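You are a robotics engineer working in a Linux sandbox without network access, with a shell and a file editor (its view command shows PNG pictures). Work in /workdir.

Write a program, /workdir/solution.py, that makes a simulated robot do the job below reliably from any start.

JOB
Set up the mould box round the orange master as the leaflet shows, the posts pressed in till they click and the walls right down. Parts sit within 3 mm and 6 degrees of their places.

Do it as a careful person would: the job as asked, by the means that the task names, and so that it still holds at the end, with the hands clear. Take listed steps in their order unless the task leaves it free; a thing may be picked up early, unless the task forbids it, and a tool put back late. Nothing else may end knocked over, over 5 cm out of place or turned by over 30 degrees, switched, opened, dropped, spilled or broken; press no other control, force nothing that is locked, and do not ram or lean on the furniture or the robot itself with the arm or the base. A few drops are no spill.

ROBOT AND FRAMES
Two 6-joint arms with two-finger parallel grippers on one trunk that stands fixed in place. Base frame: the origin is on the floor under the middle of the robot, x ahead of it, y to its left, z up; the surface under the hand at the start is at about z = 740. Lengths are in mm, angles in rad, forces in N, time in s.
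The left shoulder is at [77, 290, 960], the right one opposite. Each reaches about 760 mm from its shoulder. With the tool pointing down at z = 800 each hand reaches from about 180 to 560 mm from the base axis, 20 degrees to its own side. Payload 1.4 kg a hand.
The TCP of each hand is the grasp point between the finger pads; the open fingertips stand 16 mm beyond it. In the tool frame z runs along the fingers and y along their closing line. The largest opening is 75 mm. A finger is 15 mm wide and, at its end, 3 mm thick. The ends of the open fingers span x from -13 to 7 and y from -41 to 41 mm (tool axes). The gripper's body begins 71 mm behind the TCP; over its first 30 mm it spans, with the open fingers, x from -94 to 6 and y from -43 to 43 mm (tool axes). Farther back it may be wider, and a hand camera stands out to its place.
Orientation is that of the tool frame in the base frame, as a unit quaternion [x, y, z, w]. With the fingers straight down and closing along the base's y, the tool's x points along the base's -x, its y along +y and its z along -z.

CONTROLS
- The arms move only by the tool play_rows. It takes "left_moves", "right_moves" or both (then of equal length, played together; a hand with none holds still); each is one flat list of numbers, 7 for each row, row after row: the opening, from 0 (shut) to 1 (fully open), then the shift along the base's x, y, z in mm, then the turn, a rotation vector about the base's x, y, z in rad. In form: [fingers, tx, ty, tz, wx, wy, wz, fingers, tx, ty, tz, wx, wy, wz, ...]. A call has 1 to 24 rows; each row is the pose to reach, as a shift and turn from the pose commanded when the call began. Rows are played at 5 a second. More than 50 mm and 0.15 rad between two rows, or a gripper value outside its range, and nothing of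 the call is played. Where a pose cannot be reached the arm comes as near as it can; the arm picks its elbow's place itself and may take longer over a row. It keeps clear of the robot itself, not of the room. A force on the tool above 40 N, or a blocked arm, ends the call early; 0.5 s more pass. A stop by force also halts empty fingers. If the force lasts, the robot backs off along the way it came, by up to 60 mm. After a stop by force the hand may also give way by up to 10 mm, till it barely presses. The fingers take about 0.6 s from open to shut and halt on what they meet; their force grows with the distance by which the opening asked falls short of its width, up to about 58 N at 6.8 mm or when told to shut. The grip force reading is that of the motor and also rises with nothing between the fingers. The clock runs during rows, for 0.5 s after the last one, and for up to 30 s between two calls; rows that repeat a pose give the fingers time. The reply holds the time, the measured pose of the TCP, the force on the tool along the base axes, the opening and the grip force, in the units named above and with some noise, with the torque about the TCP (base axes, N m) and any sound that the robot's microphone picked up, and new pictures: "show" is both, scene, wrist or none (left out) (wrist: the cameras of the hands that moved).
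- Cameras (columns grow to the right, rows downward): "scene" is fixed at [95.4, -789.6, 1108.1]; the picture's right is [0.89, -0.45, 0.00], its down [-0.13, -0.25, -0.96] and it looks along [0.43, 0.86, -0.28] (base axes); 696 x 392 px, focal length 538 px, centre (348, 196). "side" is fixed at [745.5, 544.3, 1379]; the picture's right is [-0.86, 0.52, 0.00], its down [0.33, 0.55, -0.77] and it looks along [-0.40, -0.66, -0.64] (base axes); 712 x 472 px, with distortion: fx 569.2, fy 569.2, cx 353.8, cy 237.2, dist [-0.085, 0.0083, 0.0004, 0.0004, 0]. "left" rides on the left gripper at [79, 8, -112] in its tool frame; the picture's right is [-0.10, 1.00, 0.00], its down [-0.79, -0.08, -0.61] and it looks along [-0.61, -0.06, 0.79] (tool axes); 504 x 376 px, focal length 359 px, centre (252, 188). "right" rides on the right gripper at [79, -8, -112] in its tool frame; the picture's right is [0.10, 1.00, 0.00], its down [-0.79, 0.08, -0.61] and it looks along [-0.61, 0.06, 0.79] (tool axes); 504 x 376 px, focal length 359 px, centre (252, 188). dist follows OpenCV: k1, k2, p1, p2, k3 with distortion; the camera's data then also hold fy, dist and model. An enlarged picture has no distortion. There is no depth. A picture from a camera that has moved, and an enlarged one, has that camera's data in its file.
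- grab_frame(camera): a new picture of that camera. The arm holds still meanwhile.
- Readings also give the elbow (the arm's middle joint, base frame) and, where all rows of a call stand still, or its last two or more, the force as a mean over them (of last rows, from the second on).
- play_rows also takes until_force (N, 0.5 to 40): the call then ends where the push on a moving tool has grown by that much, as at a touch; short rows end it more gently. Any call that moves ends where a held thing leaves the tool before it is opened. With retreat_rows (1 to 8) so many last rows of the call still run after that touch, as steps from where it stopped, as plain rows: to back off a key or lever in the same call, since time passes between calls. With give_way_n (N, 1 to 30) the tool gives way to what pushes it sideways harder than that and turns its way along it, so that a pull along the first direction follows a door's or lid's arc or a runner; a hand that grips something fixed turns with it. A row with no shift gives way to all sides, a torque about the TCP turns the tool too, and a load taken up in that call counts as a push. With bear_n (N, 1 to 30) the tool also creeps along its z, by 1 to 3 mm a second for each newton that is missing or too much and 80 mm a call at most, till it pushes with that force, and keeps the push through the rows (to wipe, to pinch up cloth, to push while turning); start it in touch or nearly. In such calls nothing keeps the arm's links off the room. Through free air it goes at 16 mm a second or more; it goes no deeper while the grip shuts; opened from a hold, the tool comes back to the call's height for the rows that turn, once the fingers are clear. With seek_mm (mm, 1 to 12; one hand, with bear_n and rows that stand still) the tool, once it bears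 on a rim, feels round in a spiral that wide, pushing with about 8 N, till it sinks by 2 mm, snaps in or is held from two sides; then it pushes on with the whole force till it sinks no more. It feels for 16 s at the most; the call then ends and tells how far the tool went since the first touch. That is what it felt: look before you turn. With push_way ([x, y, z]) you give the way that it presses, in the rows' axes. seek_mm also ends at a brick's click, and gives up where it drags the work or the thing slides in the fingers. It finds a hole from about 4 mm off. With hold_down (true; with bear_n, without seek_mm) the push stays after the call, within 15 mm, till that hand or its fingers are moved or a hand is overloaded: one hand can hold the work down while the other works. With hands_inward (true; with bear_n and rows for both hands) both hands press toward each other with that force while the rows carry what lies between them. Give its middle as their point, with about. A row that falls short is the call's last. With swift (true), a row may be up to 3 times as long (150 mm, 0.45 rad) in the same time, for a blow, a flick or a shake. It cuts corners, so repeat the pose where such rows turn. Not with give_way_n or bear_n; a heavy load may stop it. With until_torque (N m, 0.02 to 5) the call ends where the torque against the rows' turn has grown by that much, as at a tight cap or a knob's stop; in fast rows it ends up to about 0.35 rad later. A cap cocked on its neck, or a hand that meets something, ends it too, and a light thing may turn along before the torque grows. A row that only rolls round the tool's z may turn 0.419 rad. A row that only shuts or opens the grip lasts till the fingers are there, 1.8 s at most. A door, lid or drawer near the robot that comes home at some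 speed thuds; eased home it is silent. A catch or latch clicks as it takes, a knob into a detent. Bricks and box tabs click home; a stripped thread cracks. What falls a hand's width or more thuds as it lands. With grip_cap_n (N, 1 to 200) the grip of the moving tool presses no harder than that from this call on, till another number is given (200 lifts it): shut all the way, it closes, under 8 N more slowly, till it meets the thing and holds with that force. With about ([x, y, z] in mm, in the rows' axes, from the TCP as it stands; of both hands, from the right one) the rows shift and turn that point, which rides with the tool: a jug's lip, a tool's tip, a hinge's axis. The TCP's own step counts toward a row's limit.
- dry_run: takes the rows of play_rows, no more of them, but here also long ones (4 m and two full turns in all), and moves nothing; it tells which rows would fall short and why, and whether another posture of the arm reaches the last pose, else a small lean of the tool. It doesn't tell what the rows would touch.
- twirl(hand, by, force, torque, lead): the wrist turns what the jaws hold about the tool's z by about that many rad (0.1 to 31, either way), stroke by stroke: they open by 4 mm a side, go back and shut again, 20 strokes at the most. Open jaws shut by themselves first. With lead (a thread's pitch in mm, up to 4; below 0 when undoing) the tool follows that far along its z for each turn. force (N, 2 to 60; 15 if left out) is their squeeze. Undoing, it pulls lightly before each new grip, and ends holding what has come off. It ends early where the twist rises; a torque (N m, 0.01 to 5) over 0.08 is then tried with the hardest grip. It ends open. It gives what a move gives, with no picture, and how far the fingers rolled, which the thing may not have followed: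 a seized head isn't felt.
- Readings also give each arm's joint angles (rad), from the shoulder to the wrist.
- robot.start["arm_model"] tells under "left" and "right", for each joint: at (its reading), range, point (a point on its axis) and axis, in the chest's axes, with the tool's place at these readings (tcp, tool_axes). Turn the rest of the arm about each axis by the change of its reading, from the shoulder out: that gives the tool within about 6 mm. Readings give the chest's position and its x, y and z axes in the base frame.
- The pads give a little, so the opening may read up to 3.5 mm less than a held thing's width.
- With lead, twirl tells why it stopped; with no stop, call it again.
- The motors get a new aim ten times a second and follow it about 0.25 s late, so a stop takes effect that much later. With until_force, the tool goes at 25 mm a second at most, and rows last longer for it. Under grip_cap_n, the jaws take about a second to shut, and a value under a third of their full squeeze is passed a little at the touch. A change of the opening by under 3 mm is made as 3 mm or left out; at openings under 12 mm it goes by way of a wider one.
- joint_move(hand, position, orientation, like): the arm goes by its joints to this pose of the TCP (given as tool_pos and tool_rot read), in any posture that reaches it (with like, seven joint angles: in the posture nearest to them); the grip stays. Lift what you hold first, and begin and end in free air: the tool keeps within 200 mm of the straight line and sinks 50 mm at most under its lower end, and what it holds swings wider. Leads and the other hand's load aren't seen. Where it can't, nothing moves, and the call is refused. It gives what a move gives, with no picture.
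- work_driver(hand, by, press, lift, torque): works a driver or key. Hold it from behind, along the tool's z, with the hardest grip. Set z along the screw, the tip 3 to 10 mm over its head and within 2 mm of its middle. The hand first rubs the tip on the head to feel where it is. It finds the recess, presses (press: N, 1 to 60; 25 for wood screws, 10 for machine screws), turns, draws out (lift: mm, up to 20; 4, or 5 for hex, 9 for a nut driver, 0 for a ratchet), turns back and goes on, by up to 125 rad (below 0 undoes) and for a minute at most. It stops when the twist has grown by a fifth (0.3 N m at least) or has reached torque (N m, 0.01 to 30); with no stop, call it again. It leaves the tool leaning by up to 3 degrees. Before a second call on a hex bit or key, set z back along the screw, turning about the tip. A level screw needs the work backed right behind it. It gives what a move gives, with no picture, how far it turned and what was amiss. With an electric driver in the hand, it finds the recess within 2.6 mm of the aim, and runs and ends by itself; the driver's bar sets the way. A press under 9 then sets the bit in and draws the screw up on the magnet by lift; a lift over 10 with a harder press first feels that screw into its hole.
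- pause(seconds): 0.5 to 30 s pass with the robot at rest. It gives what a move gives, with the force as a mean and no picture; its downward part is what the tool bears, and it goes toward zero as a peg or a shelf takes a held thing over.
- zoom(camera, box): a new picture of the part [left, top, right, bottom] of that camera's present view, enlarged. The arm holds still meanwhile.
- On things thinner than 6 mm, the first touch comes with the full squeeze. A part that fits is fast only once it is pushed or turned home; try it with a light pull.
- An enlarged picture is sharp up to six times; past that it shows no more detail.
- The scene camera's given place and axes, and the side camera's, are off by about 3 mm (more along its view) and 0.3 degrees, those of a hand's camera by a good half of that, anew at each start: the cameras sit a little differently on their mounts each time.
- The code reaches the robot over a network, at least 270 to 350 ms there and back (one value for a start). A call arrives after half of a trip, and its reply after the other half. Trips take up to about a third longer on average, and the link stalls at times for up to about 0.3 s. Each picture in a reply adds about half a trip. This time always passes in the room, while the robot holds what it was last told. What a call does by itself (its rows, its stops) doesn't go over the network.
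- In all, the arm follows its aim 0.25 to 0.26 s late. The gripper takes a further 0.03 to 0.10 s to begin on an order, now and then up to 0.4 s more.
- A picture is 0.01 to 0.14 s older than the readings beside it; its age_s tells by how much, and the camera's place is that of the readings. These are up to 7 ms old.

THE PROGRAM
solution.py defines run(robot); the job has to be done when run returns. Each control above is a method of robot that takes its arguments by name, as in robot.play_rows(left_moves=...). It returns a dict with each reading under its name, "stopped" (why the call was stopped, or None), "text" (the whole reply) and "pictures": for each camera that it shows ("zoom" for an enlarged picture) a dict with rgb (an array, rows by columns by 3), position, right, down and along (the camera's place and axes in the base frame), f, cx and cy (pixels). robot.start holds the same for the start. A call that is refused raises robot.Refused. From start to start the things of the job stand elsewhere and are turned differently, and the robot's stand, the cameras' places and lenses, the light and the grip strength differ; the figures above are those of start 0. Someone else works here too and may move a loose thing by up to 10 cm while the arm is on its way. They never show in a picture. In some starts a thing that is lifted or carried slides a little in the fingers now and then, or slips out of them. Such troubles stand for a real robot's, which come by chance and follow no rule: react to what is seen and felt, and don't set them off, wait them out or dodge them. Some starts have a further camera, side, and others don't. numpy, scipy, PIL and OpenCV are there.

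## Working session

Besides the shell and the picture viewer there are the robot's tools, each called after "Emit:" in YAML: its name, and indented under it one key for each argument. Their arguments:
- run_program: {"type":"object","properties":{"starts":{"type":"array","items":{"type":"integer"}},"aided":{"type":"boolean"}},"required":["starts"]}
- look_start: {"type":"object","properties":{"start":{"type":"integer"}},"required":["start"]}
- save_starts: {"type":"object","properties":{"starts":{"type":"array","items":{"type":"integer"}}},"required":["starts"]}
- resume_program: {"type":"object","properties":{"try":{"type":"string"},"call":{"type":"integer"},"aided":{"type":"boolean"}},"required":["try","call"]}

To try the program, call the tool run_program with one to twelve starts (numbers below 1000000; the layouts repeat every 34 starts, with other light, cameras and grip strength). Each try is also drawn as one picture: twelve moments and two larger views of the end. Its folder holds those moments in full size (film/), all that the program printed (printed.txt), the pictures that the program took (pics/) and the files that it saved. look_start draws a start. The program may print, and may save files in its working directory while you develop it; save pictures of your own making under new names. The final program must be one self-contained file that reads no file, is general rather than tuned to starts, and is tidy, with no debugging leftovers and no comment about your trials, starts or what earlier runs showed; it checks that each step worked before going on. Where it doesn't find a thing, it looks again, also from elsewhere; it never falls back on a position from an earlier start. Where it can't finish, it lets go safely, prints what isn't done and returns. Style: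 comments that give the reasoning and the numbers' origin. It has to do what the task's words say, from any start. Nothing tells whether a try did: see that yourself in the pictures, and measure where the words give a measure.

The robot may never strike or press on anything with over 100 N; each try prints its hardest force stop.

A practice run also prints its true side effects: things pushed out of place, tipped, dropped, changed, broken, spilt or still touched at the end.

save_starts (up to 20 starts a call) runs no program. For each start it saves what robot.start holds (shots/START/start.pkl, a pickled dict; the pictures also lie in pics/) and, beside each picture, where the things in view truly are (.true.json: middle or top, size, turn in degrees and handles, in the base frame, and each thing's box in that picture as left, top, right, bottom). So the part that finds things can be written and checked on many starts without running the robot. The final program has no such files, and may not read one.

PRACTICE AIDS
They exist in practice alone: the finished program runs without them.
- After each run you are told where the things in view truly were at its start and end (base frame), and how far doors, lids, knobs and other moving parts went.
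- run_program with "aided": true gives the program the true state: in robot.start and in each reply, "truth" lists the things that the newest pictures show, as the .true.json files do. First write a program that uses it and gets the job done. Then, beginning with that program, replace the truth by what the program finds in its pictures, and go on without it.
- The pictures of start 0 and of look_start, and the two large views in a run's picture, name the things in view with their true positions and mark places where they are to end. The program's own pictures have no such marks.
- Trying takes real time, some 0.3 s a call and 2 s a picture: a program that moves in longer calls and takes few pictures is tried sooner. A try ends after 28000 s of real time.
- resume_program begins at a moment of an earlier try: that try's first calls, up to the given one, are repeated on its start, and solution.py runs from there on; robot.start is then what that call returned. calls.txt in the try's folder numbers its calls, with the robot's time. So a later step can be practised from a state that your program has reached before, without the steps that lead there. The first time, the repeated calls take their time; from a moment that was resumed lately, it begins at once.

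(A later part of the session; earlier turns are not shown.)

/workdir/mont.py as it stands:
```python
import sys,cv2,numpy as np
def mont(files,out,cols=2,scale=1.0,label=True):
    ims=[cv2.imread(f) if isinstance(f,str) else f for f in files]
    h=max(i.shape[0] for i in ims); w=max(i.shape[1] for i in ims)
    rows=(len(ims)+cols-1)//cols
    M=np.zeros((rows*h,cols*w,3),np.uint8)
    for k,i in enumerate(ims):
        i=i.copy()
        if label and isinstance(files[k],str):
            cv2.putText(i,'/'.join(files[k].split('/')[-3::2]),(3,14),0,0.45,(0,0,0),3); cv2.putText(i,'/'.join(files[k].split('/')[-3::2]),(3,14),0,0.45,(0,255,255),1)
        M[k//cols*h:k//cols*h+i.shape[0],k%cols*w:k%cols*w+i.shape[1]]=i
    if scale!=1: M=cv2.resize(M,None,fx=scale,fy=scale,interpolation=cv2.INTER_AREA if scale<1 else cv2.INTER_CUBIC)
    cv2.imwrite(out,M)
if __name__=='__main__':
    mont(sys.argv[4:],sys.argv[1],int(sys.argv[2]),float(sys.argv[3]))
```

View /workdir/pics/a.png

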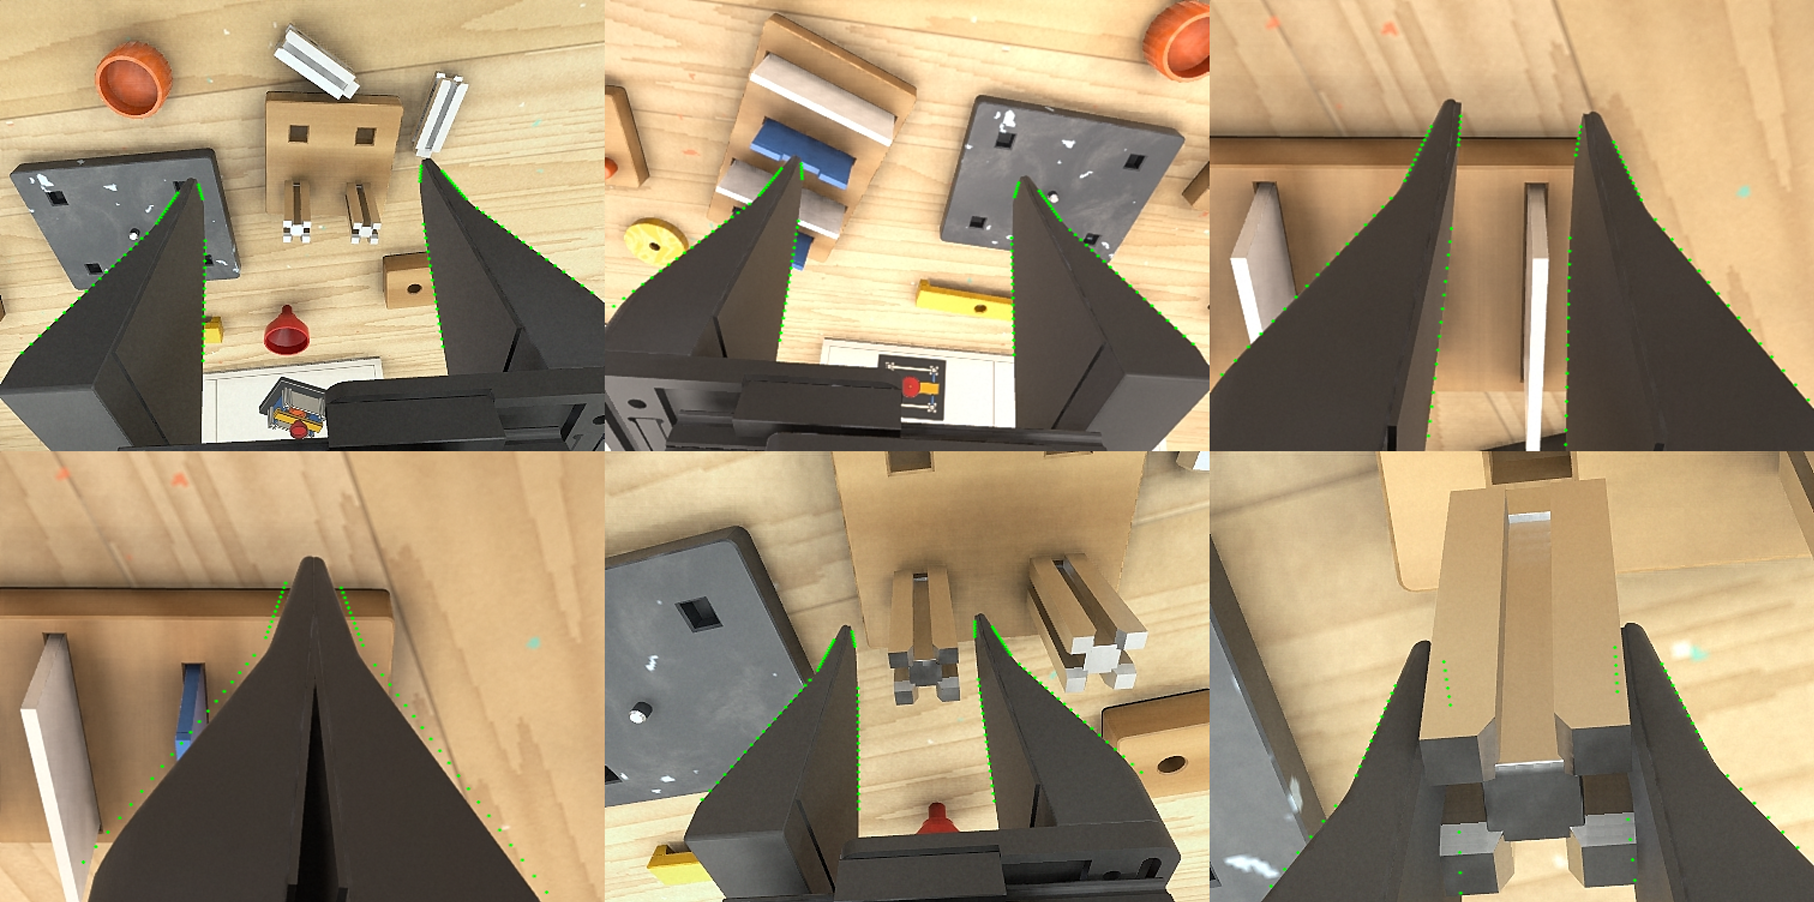

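```bash
cd /workdir && ls && ls src runs
```

```text
cal0.pkl
dev.py
exp1.py
exp2.py
exp3.py
m1.py
m2.py
m3.py
m4.py
m5.py
m6.py
m7.py
m8.py
mont.py
pics
plate_par.pkl
runs
shots
solution.py
src
start0
truth.py
runs:
003_start0
004_start0
004_start2
005_start0
006_start0

src:
a_kin.py
b_vision.py
dev_log.py
```

```bash
cd /workdir && cat src/a_kin.py && cat src/b_vision.py && cat src/dev_log.py && cat dev.py
```

```text
import numpy as np
import cv2
from scipy.spatial import ConvexHull
from scipy.spatial.transform import Rotation

UP = np.array([0.0, 0.0, 1.0])
DEG = np.pi / 180


# ---------------------------------------------------------------- poses (4 x 4, mm)

def pose(R=None, p=(0, 0, 0)):
    T = np.eye(4)
    if R is not None:
        T[:3, :3] = R
    T[:3, 3] = p
    return T


def inv(T):
    R = T[:3, :3].T
    return pose(R, -R @ T[:3, 3])


def rot(v):
    return cv2.Rodrigues(np.asarray(v, float))[0]


def rotvec(R):
    return Rotation.from_matrix(R).as_rotvec()


def rot_z(a):
    return rot([0, 0, a])


def apply(T, pts):
    return np.asarray(pts, float) @ T[:3, :3].T + T[:3, 3]


def shifted(T, d):
    return pose(T[:3, :3], T[:3, 3] + d)


def unit(v):
    v = np.asarray(v, float)
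    return v / np.maximum(np.linalg.norm(v, axis=-1, keepdims=True), 1e-12)


def wrap(a, period=2 * np.pi):
    return (a + period / 2) % period - period / 2


def gap(A, B):
    """Shift and turn (base axes) that take pose A to pose B."""
    return B[:3, 3] - A[:3, 3], rotvec(B[:3, :3] @ A[:3, :3].T)


def nudged(T, shift, turn):
    return pose(rot(turn) @ T[:3, :3], T[:3, 3] + shift)


def between(A, B, s):
    shift, turn = gap(A, B)
    return nudged(A, s * shift, s * turn)


# ---------------------------------------------------------------- kinematics

class Kinematics:
    """Closed-form model of one arm: a swivel, three parallel pitch joints, wrist yaw and roll.

    The link lengths are those of robot.start["arm_model"], turned back to the straight posture.
    """
    SHOULDER_OUT, UPPER, FORE, WRIST = 20.0, 264.0, (245.0, 60.0), 74.0
    TCP = np.array([44.0, 0.0, 166.3])      # from the crossing of the last two axes, tool axes
    USED = [0, 1, 3, 4, 5, 6]               # the third of the seven readings is no joint

    def __init__(self, start, side):
        model = start["arm_model"][side]
        self.sign = float(np.sign(model["axis"][0][2]))
        self.origin = np.array([*model["point"][0][:2], model["point"][1][2]]) + np.round(start["chest position"])
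        self.low, self.high = np.array(model["range"])[self.USED].T

    def chain(self, q):
        """For joint angles (n, 6): tool poses (n, 4, 4), and a point and the direction of each axis."""
        q = np.atleast_2d(q)
        n = len(q)
        az = self.sign * q[:, 0]
        out = np.stack([np.cos(az), np.sin(az), np.zeros(n)], 1)
        side = np.cross(UP, out)

        def pitched(a):
            c, s = np.cos(a)[:, None], np.sin(a)[:, None]
            return c * out - s * UP, s * out + c * UP

        shoulder = self.origin + self.SHOULDER_OUT * out
        elbow = shoulder + self.UPPER * pitched(q[:, 1])[1]
        ahead, above = pitched(q[:, 1] + q[:, 2] - np.pi / 2)
        wrist = elbow + self.FORE[0] * ahead + self.FORE[1] * above
        ahead, above = pitched(q[:, 1] + q[:, 2] + q[:, 3] - np.pi / 2)
        cross = wrist + self.WRIST * ahead
        yaw = (-self.sign * (q[:, 4] - np.pi / 2))[:, None]
        z = np.cos(yaw) * ahead + np.sin(yaw) * side
        y0 = np.cross(above, z)
        roll = (self.sign * q[:, 5])[:, None]
        x = -np.cos(roll) * above + np.sin(roll) * y0
        T = np.tile(np.eye(4), (n, 1, 1))
        T[:, :3, :3] = np.stack([x, np.cross(z, x), z], 2)
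        T[:, :3, 3] = cross + T[:, :3, :3] @ self.TCP
        points = np.stack([np.tile(self.origin, (n, 1)), shoulder, elbow, wrist, cross, cross], 1)
        axes = np.stack([np.tile(self.sign * UP, (n, 1)), side, side, side, -self.sign * above, self.sign * z], 1)
        return T, points, axes

    def forward(self, q):
        return self.chain(q)[0][0]

    def inverse(self, T):
        """Joint angles (n, 6), elbow up, and the least distance (rad) to a limit: below 0 if out of reach."""
        T = np.asarray(T).reshape(-1, 4, 4)
        R = T[:, :3, :3]
        w = T[:, :3, 3] - R @ self.TCP - self.origin
        az = np.arctan2(w[:, 1], w[:, 0])
        out = np.stack([np.cos(az), np.sin(az), np.zeros(len(T))], 1)
        side = np.cross(UP, out)
        x, z = R[:, :, 0], R[:, :, 2]
        yaw = np.arcsin(np.clip((z * side).sum(1), -1, 1))
        pitch = wrap(np.arctan2(-z[:, 2], (z * out).sum(1)) - 0.8) + 0.8
        above = np.sin(pitch)[:, None] * out + np.cos(pitch)[:, None] * UP
        roll = np.arctan2((x * np.cross(above, z)).sum(1), -(x * above).sum(1))
        r = np.hypot(w[:, 0], w[:, 1]) - self.SHOULDER_OUT - self.WRIST * np.cos(pitch)
        h = w[:, 2] + self.WRIST * np.sin(pitch)
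        fore, kink = np.hypot(*self.FORE), np.arctan2(self.FORE[0], self.FORE[1])
        c = (r * r + h * h - self.UPPER ** 2 - fore ** 2) / (2 * self.UPPER * fore)
        bend = np.arccos(np.clip(c, -1, 1))
        q2 = np.arctan2(r, h) - np.arctan2(fore * np.sin(bend), self.UPPER + fore * np.cos(bend))
        q3 = bend - kink + np.pi / 2
        q = np.stack([self.sign * az, q2, q3, pitch - q2 - q3 + np.pi / 2,
                      np.pi / 2 - self.sign * yaw, self.sign * roll], 1)
        margin = np.minimum(q - self.low, self.high - q).min(1)
        # A stretched elbow counts as a limit too: the last 0.3 rad add only 6 mm of reach.
        return q, np.minimum(margin, np.where(c < 1, bend, 1 - c) - 0.3)


# ---------------------------------------------------------------- shapes

def box_corners(x, y, z):
    return np.array([[a, b, c] for a in x for b in y for c in z], float)


def ring(radius, z, n=20):
    a = np.arange(n) * 2 * np.pi / n
    return np.stack([radius * np.cos(a), radius * np.sin(a), np.full(n, float(z))], 1)


def rectangle(hx, hy, z, at=(0, 0)):
    return np.array([[-hx, -hy, z], [hx, -hy, z], [hx, hy, z], [-hx, hy, z]], float) + [*at, 0]


class Shape:
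    """Convex solids, which hide and collide, and points on the edges that show in a picture."""

    def __init__(self):
        self.solids, self.corners, self.flanks = [], [], []
        self.points, self.tangents, self.weights = np.zeros((0, 3)), np.zeros((0, 3)), np.zeros(0)

    def solid(self, corners):
        corners = np.asarray(corners, float)
        self.solids.append(np.unique(ConvexHull(corners).equations.round(5), axis=0))
        self.corners.append(corners)
        return self

    def add(self, points, tangents, weight):
        self.points = np.vstack([self.points, points])
        self.tangents = np.vstack([self.tangents, np.broadcast_to(tangents, np.shape(points))])
        self.weights = np.r_[self.weights, np.full(len(points), float(weight))]

    def line(self, a, b, step, trim=0.0, weight=1.0):
        a, b = np.array(a, float), np.array(b, float)
        t = unit(b - a)
        a, b = a + trim * t, b - trim * t
        n = max(1, int(round(np.linalg.norm(b - a) / step)))
        self.add(a + ((np.arange(n) + 0.5) / n)[:, None] * (b - a), t, weight)

    def loop(self, corners, step, trim=0.0, weight=1.0):
        for a, b in zip(corners, np.roll(corners, -1, 0)):
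            self.line(a, b, step, trim, weight)

    def circle(self, radius, z, n, weight=1.0):
        points = ring(radius, z, n)
        self.add(points, unit(np.cross(UP, points)), weight)

    def flank(self, r0, z0, r1, z1, n, weight=1.0):
        """A cone about the z axis: its outline depends on where it is seen from."""
        self.flanks.append((r0, z0, r1, z1, n, weight))

    def edges(self, eye):
        """Edge points, their directions and weights for an eye given in the shape's axes."""
        points, tangents, weights = [self.points], [self.tangents], [self.weights]
        for r0, z0, r1, z1, n, weight in self.flanks:
            c = (r0 + (r1 - r0) * (eye[2] - z0) / (z1 - z0)) / max(np.hypot(*eye[:2]), 1e-6)
            if abs(c) < 0.97:
                for a in np.arctan2(eye[1], eye[0]) + np.array([-1, 1]) * np.arccos(c):
                    p0, p1 = (np.array([r * np.cos(a), r * np.sin(a), z]) for r, z in ((r0, z0), (r1, z1)))
                    points.append(p0 + ((np.arange(n) + 0.5) / n)[:, None] * (p1 - p0))
                    tangents.append(np.tile(unit(p1 - p0), (n, 1)))
                    weights.append(np.full(n, weight))
        return np.vstack(points), np.vstack(tangents), np.concatenate(weights)

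    def hides(self, eye, points, grow):
        """Which of the points (shape's axes) lie behind or in the solids grown by `grow` mm."""
        hidden = np.zeros(len(points), bool)
        rays = points - eye
        for planes in self.solids:
            outside = planes[:, :3] @ eye + planes[:, 3] - grow
            rate = rays @ planes[:, :3].T
            t = -outside / np.where(np.abs(rate) < 1e-9, 1e-9, rate)
            enter = np.where(rate < 0, t, 0).max(1)
            hidden |= np.maximum(enter, 0) < np.minimum(np.where(rate >= 0, t, 1).min(1), 1)
        return hidden

    def distance(self, points):
        """Distance of the points (shape's axes) from the solids; never too large, below 0 inside."""
        return np.min([(points @ p[:, :3].T + p[:, 3]).max(-1) for p in self.solids], 0)


# ---------------------------------------------------------------- pictures

class View:
    """A picture without distortion, with the pose of its camera (x right, y down, z along)."""

    def __init__(self, picture):
        self.f, self.centre = picture["f"], np.array([picture["cx"], picture["cy"]]) - 0.5
        rgb = np.ascontiguousarray(picture["rgb"])
        if picture.get("dist") is not None:
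            K = np.array([[self.f, 0, self.centre[0]], [0, picture.get("fy", self.f), self.centre[1]], [0, 0, 1]])
            square = K.copy()
            square[1, 1] = self.f
            rgb = cv2.undistort(rgb, K, np.array(picture["dist"], float), None, square)
        self.rgb = rgb
        self.size = np.array(rgb.shape[1::-1])
        u, _, vt = np.linalg.svd(np.stack([picture["right"], picture["down"], picture["along"]], 1))
        self.pose = pose(u @ vt, picture["position"])
        self.blurred = {}

    def smooth(self, sigma):
        if sigma not in self.blurred:
            # The root evens out the contrast of edges on dark and on bright things.
            level = np.sqrt(self.rgb.astype(np.float32) + 8) * 20
            self.blurred[sigma] = cv2.GaussianBlur(level, (0, 0), sigma)
        return self.blurred[sigma]

    def pixels(self, points):
        """Pixels of points given in the camera's axes."""
        return self.centre + self.f * points[..., :2] / np.maximum(points[..., 2:], 1.0)

    def project(self, points):
        return self.pixels(apply(inv(self.pose), points))

    def inside(self, pixels, border=0):
        return ((pixels >= border) & (pixels <= self.size - 1 - border)).all(-1)

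    def on_level(self, pixels, z):
        """Where the rays through these pixels meet the height z."""
        rays = np.c_[(np.atleast_2d(pixels) - self.centre) / self.f, np.ones(len(np.atleast_2d(pixels)))] @ self.pose[:3, :3].T
        return self.pose[:3, 3] + rays * ((z - self.pose[2, 3]) / np.minimum(rays[:, 2], -1e-3))[:, None]


def sample(image, pixels):
    """Bilinear values of an image at pixels (..., 2)."""
    flat = pixels.reshape(-1, 2).astype(np.float32)
    padded = np.zeros((-(-max(len(flat), 1) // 1024) * 1024, 2), np.float32)
    padded[:len(flat)] = flat
    values = cv2.remap(image, padded.reshape(-1, 1024, 2), None, cv2.INTER_LINEAR, borderMode=cv2.BORDER_REPLICATE)
    return values.reshape(len(padded), -1)[:len(flat)].reshape(pixels.shape[:-1] + image.shape[2:])


def visible_edges(view, shape, T, covers=()):
    """Edge points and directions (shape's axes) and weights that the view shows of a shape at pose T.

    `covers` lists (shape, pose, margin) of what may stand in the way.
    """
    eye = apply(inv(T), view.pose[:3, 3])
    points, tangents, weights = shape.edges(eye)
    world = apply(T, points)
    local = apply(inv(view.pose), world)
    keep = view.inside(view.pixels(local), 3) & (local[:, 2] > 20)
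    keep &= np.abs((unit(points - eye) * tangents).sum(1)) < 0.985
    keep[keep] = ~shape.hides(eye, points[keep], -0.12)
    for other, place, margin in covers:
        back = inv(place)
        keep[keep] = ~other.hides(apply(back, view.pose[:3, 3]), apply(back, world[keep]), margin)
    return points[keep], tangents[keep], weights[keep]


def outline(view, T, points, tangents):
    """Camera-frame points, pixels and picture normals of edge points of a shape at pose T."""
    M = inv(view.pose) @ T
    local = apply(M, points)
    pixels = view.pixels(local)
    along = unit(view.pixels(local + 0.1 * tangents @ M[:3, :3].T) - pixels)
    return local, pixels, along[:, ::-1] * [1, -1]


def edge_candidates(view, pixels, normals, reach, sigma):
    """The colour steps within `reach` px along each normal: offsets and strengths (0 to 1), (n, 4) each."""
    step = 0.5 * max(1.0, sigma)
    n = int(np.ceil(reach / step)) + 2
    across = np.arange(-n, n + 1) * step
    along = normals[:, ::-1] * [1, -1]
    grid = pixels[:, None, None] + across[None, :, None, None] * normals[:, None, None]
    grid = grid + (np.array([-1.5, 0, 1.5]) * max(1.0, sigma))[None, None, :, None] * along[:, None, None]
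    colour = sample(view.smooth(sigma), grid)
    profile = colour.mean(2)
    slope = np.linalg.norm(profile[:, 2:] - profile[:, :-2], axis=2) / (2 * step)
    sideways = np.linalg.norm(colour[:, 2:-2, 2] - colour[:, 2:-2, 0], axis=2) / (3 * max(1.0, sigma))
    a, b, c = slope[:, :-2], slope[:, 1:-1], slope[:, 2:]
    # A step of 14 levels counts half; steps that run across the model's edge count nothing.
    height = np.maximum(b - 1.5 * sideways, 0) * np.hypot(sigma, 0.8) * 2.5
    strength = np.where((b >= a) & (b > c), height ** 2 / (height ** 2 + 14.0 ** 2), 0)
    strength *= view.inside(grid[:, 2:-2, 1], 1)
    offset = across[2:-2] + step * 0.5 * (a - c) / np.minimum(a - 2 * b + c, -1e-6)
    best = np.argsort(-strength - 1e-4 * height, 1)[:, :4]
    strength = np.take_along_axis(strength, best, 1)
    return np.where(strength > 0, np.take_along_axis(offset, best, 1), 0), strength


def soft_match(offsets, strengths, predicted, width):
    """For each edge point the offset that the candidates agree on, and how well they support it."""
    weight = strengths * np.exp(-0.5 * ((offsets - predicted[:, None]) / width) ** 2)
    sharp = weight ** 2
    return (sharp * offsets).sum(1) / (sharp.sum(1) + 1e-30), weight.max(1)


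def twist_rows(view, local, normals, pivot):
    """How far (px) each edge point moves along its normal per shift and turn (base axes) about `pivot`."""
    R = view.pose[:3, :3]
    push = np.c_[normals, -(normals * local[:, :2]).sum(1) / local[:, 2]] * (view.f / local[:, 2:]) @ R.T
    return np.c_[push, np.cross(apply(view.pose, local) - pivot, push)]

# ---------------------------------------------------------------- development only
import pickle, hashlib, time as _time, traceback, signal, threading, os, sys
WALL_LIMIT = globals().get("WALL_LIMIT", 600)
CPU_GAP_LIMIT = 90
def _strip(r):
    out = dict(r)
    out["pictures"] = {c: dict(p, rgb=hashlib.md5(np.ascontiguousarray(p["rgb"]).tobytes()).hexdigest()) for c, p in (r.get("pictures") or {}).items()}
    return out
class Watchdog(BaseException):
    pass
class Logged:
    def __init__(self, robot):
        self.r = robot; self.start = robot.start; self.Refused = robot.Refused
        self.log = [("start", {}, _strip(robot.start))]
        self.notes = []; self.t0 = _time.time(); self.cpu = _time.process_time(); self.wait = {}
    def note(self, *a):
        self.notes.append((len(self.log) - 1,) + a)
    def __getattr__(self, name):
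        f = getattr(self.r, name)
        def call(**kw):
            t = _time.time()
            if t - self.t0 > WALL_LIMIT: raise Watchdog("wall limit")
            try:
                r = f(**kw)
            except self.Refused as e:
                self.log.append((name, kw, {"refused": str(e)})); raise
            finally:
                self.cpu = _time.process_time()
            w = self.wait.setdefault(name, [0, 0.0]); w[0] += 1; w[1] = round(w[1] + _time.time() - t, 1)
            self.log.append((name, kw, _strip(r)))
            return r
        return call
    def save(self):
        pickle.dump({"log": self.log, "notes": self.notes}, open("log.pkl", "wb"))
_run = run
def run(robot):
    global LOG
    L = LOG = Logged(robot)
    t0 = _time.process_time()
    done = threading.Event(); main = threading.main_thread().ident
    def guard():
        while not done.wait(5):
            if _time.process_time() - L.cpu > CPU_GAP_LIMIT or _time.time() - L.t0 > WALL_LIMIT + 90:
                print("WATCHDOG"); traceback.print_stack(sys._current_frames()[main], file=sys.stdout); L.save(); sys.stdout.flush(); os._exit(1)
    threading.Thread(target=guard, daemon=True).start()
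    try:
        _run(L)
    except Watchdog as e:
        print("WATCHDOG", e)
    finally:
        done.set(); L.save()
        print("cpu %.0f s, wall %.0f s, %d calls" % (_time.process_time() - t0, _time.time() - L.t0, len(L.log) - 1), L.wait)
import json,glob,pickle,hashlib,os,sys,time
from PIL import Image
from mont import mont
def load_src(*names):
    for n in (names or [f for f in sorted(glob.glob('/workdir/src/[a-z]_*.py'))]):
        exec(compile(open(n).read(),n,'exec'),globals())
load_src()
np.set_printoptions(precision=2,suppress=True,linewidth=190)
def load_pic(f):
    p=json.load(open(f[:-4]+'.json')); p['rgb']=np.array(Image.open(f).convert('RGB')); return p
def draw(view,items,scale=2,img=None,dot=1):
    im=cv2.resize(view.rgb[:,:,::-1],None,fx=scale,fy=scale,interpolation=cv2.INTER_CUBIC) if img is None else img
    for it in items:
        shape,T=it[:2]; cov=it[2] if len(it)>2 else (); col=it[3] if len(it)>3 else (0,255,0)
        p,t,w=visible_edges(view,shape,T,cov)
        for u in view.project(apply(T,p)):
            cv2.circle(im,tuple(np.round(((u+0.5)*scale-0.5)*16).astype(int)),int(16*dot),col,-1,cv2.LINE_AA,4)
    return im
def shape_fit(make,par,views,Ts,free,schedule=((12,2.0),(8,1.5),(4,1.0),(2.5,0.7),(2,0.7),(1.5,0.7)),prior=(30,0.1),covers=None,verbose=True):
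    """fit shape parameters and one pose per view"""
    par=dict(par); Ts=[T.copy() for T in Ts]; n=len(free); T0=[T.copy() for T in Ts]; p0=dict(par)
    for reach,sigma in schedule:
        S=make(**par); D=[make(**dict(par,**{k:par[k]+1e-3})) for k in free]
        data=[]
        for i,(v,T) in enumerate(zip(views,Ts)):
            eye=apply(inv(T),v.pose[:3,3]); P,Tn,W=S.edges(eye)
            p,t,w=visible_edges(v,S,T,covers[i] if covers else ())
            if len(p)==0: data.append(None); continue
            idx=np.array([np.abs(P-x).sum(1).argmin() for x in p])
            loc,px,nr=outline(v,T,p,t); J=twist_rows(v,loc,nr,T[:3,3])
            Js=np.stack([(J[:,:3]*((d.edges(eye)[0][idx]-p)@T[:3,:3].T/1e-3)).sum(1) for d in D],1) if n else np.zeros((len(p),0))
            data.append((J,Js,w,*edge_candidates(v,px,nr,reach,sigma)))
        N=n+6*len(Ts); x=np.zeros(N)
        for width in np.geomspace(reach*0.6,max(reach*0.25,0.5),5):
            H=np.zeros((N,N)); g=np.zeros(N); sup=[]
            H[np.arange(n),np.arange(n)]=1/3.0**2; g[:n]=[(p0[k]-par[k])/9 for k in free]
            for i,d in enumerate(data):
                s=slice(n+6*i,n+6*i+6); L=np.diag([prior[0]**-2.]*3+[prior[1]**-2.]*3); H[s,s]+=L; g[s]+=L@np.r_[gap(Ts[i],T0[i])]
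                if d is None: sup.append(0); continue
                J,Js,w,o,st=d; ix=np.r_[np.arange(n),np.arange(N)[s]]; A=np.c_[Js,J]
                m,c=soft_match(o,st,A@x[ix],width); ww=w*c/width**2
                H[np.ix_(ix,ix)]+=A.T@(A*ww[:,None]); g[ix]+=A.T@(ww*m); sup.append((c*w).sum()/w.sum())
            x=np.linalg.solve(H,g)
        for k,d in zip(free,x[:n]): par[k]+=d
        Ts=[nudged(T,x[n+6*i:n+6*i+3],x[n+6*i+3:n+6*i+6]) for i,T in enumerate(Ts)]
    if verbose: print({k:round(float(par[k]),2) for k in free},'sd',np.sqrt(np.diag(np.linalg.inv(H)))[:n],'support',np.array(sup))
    return par,Ts,np.array(sup)
```

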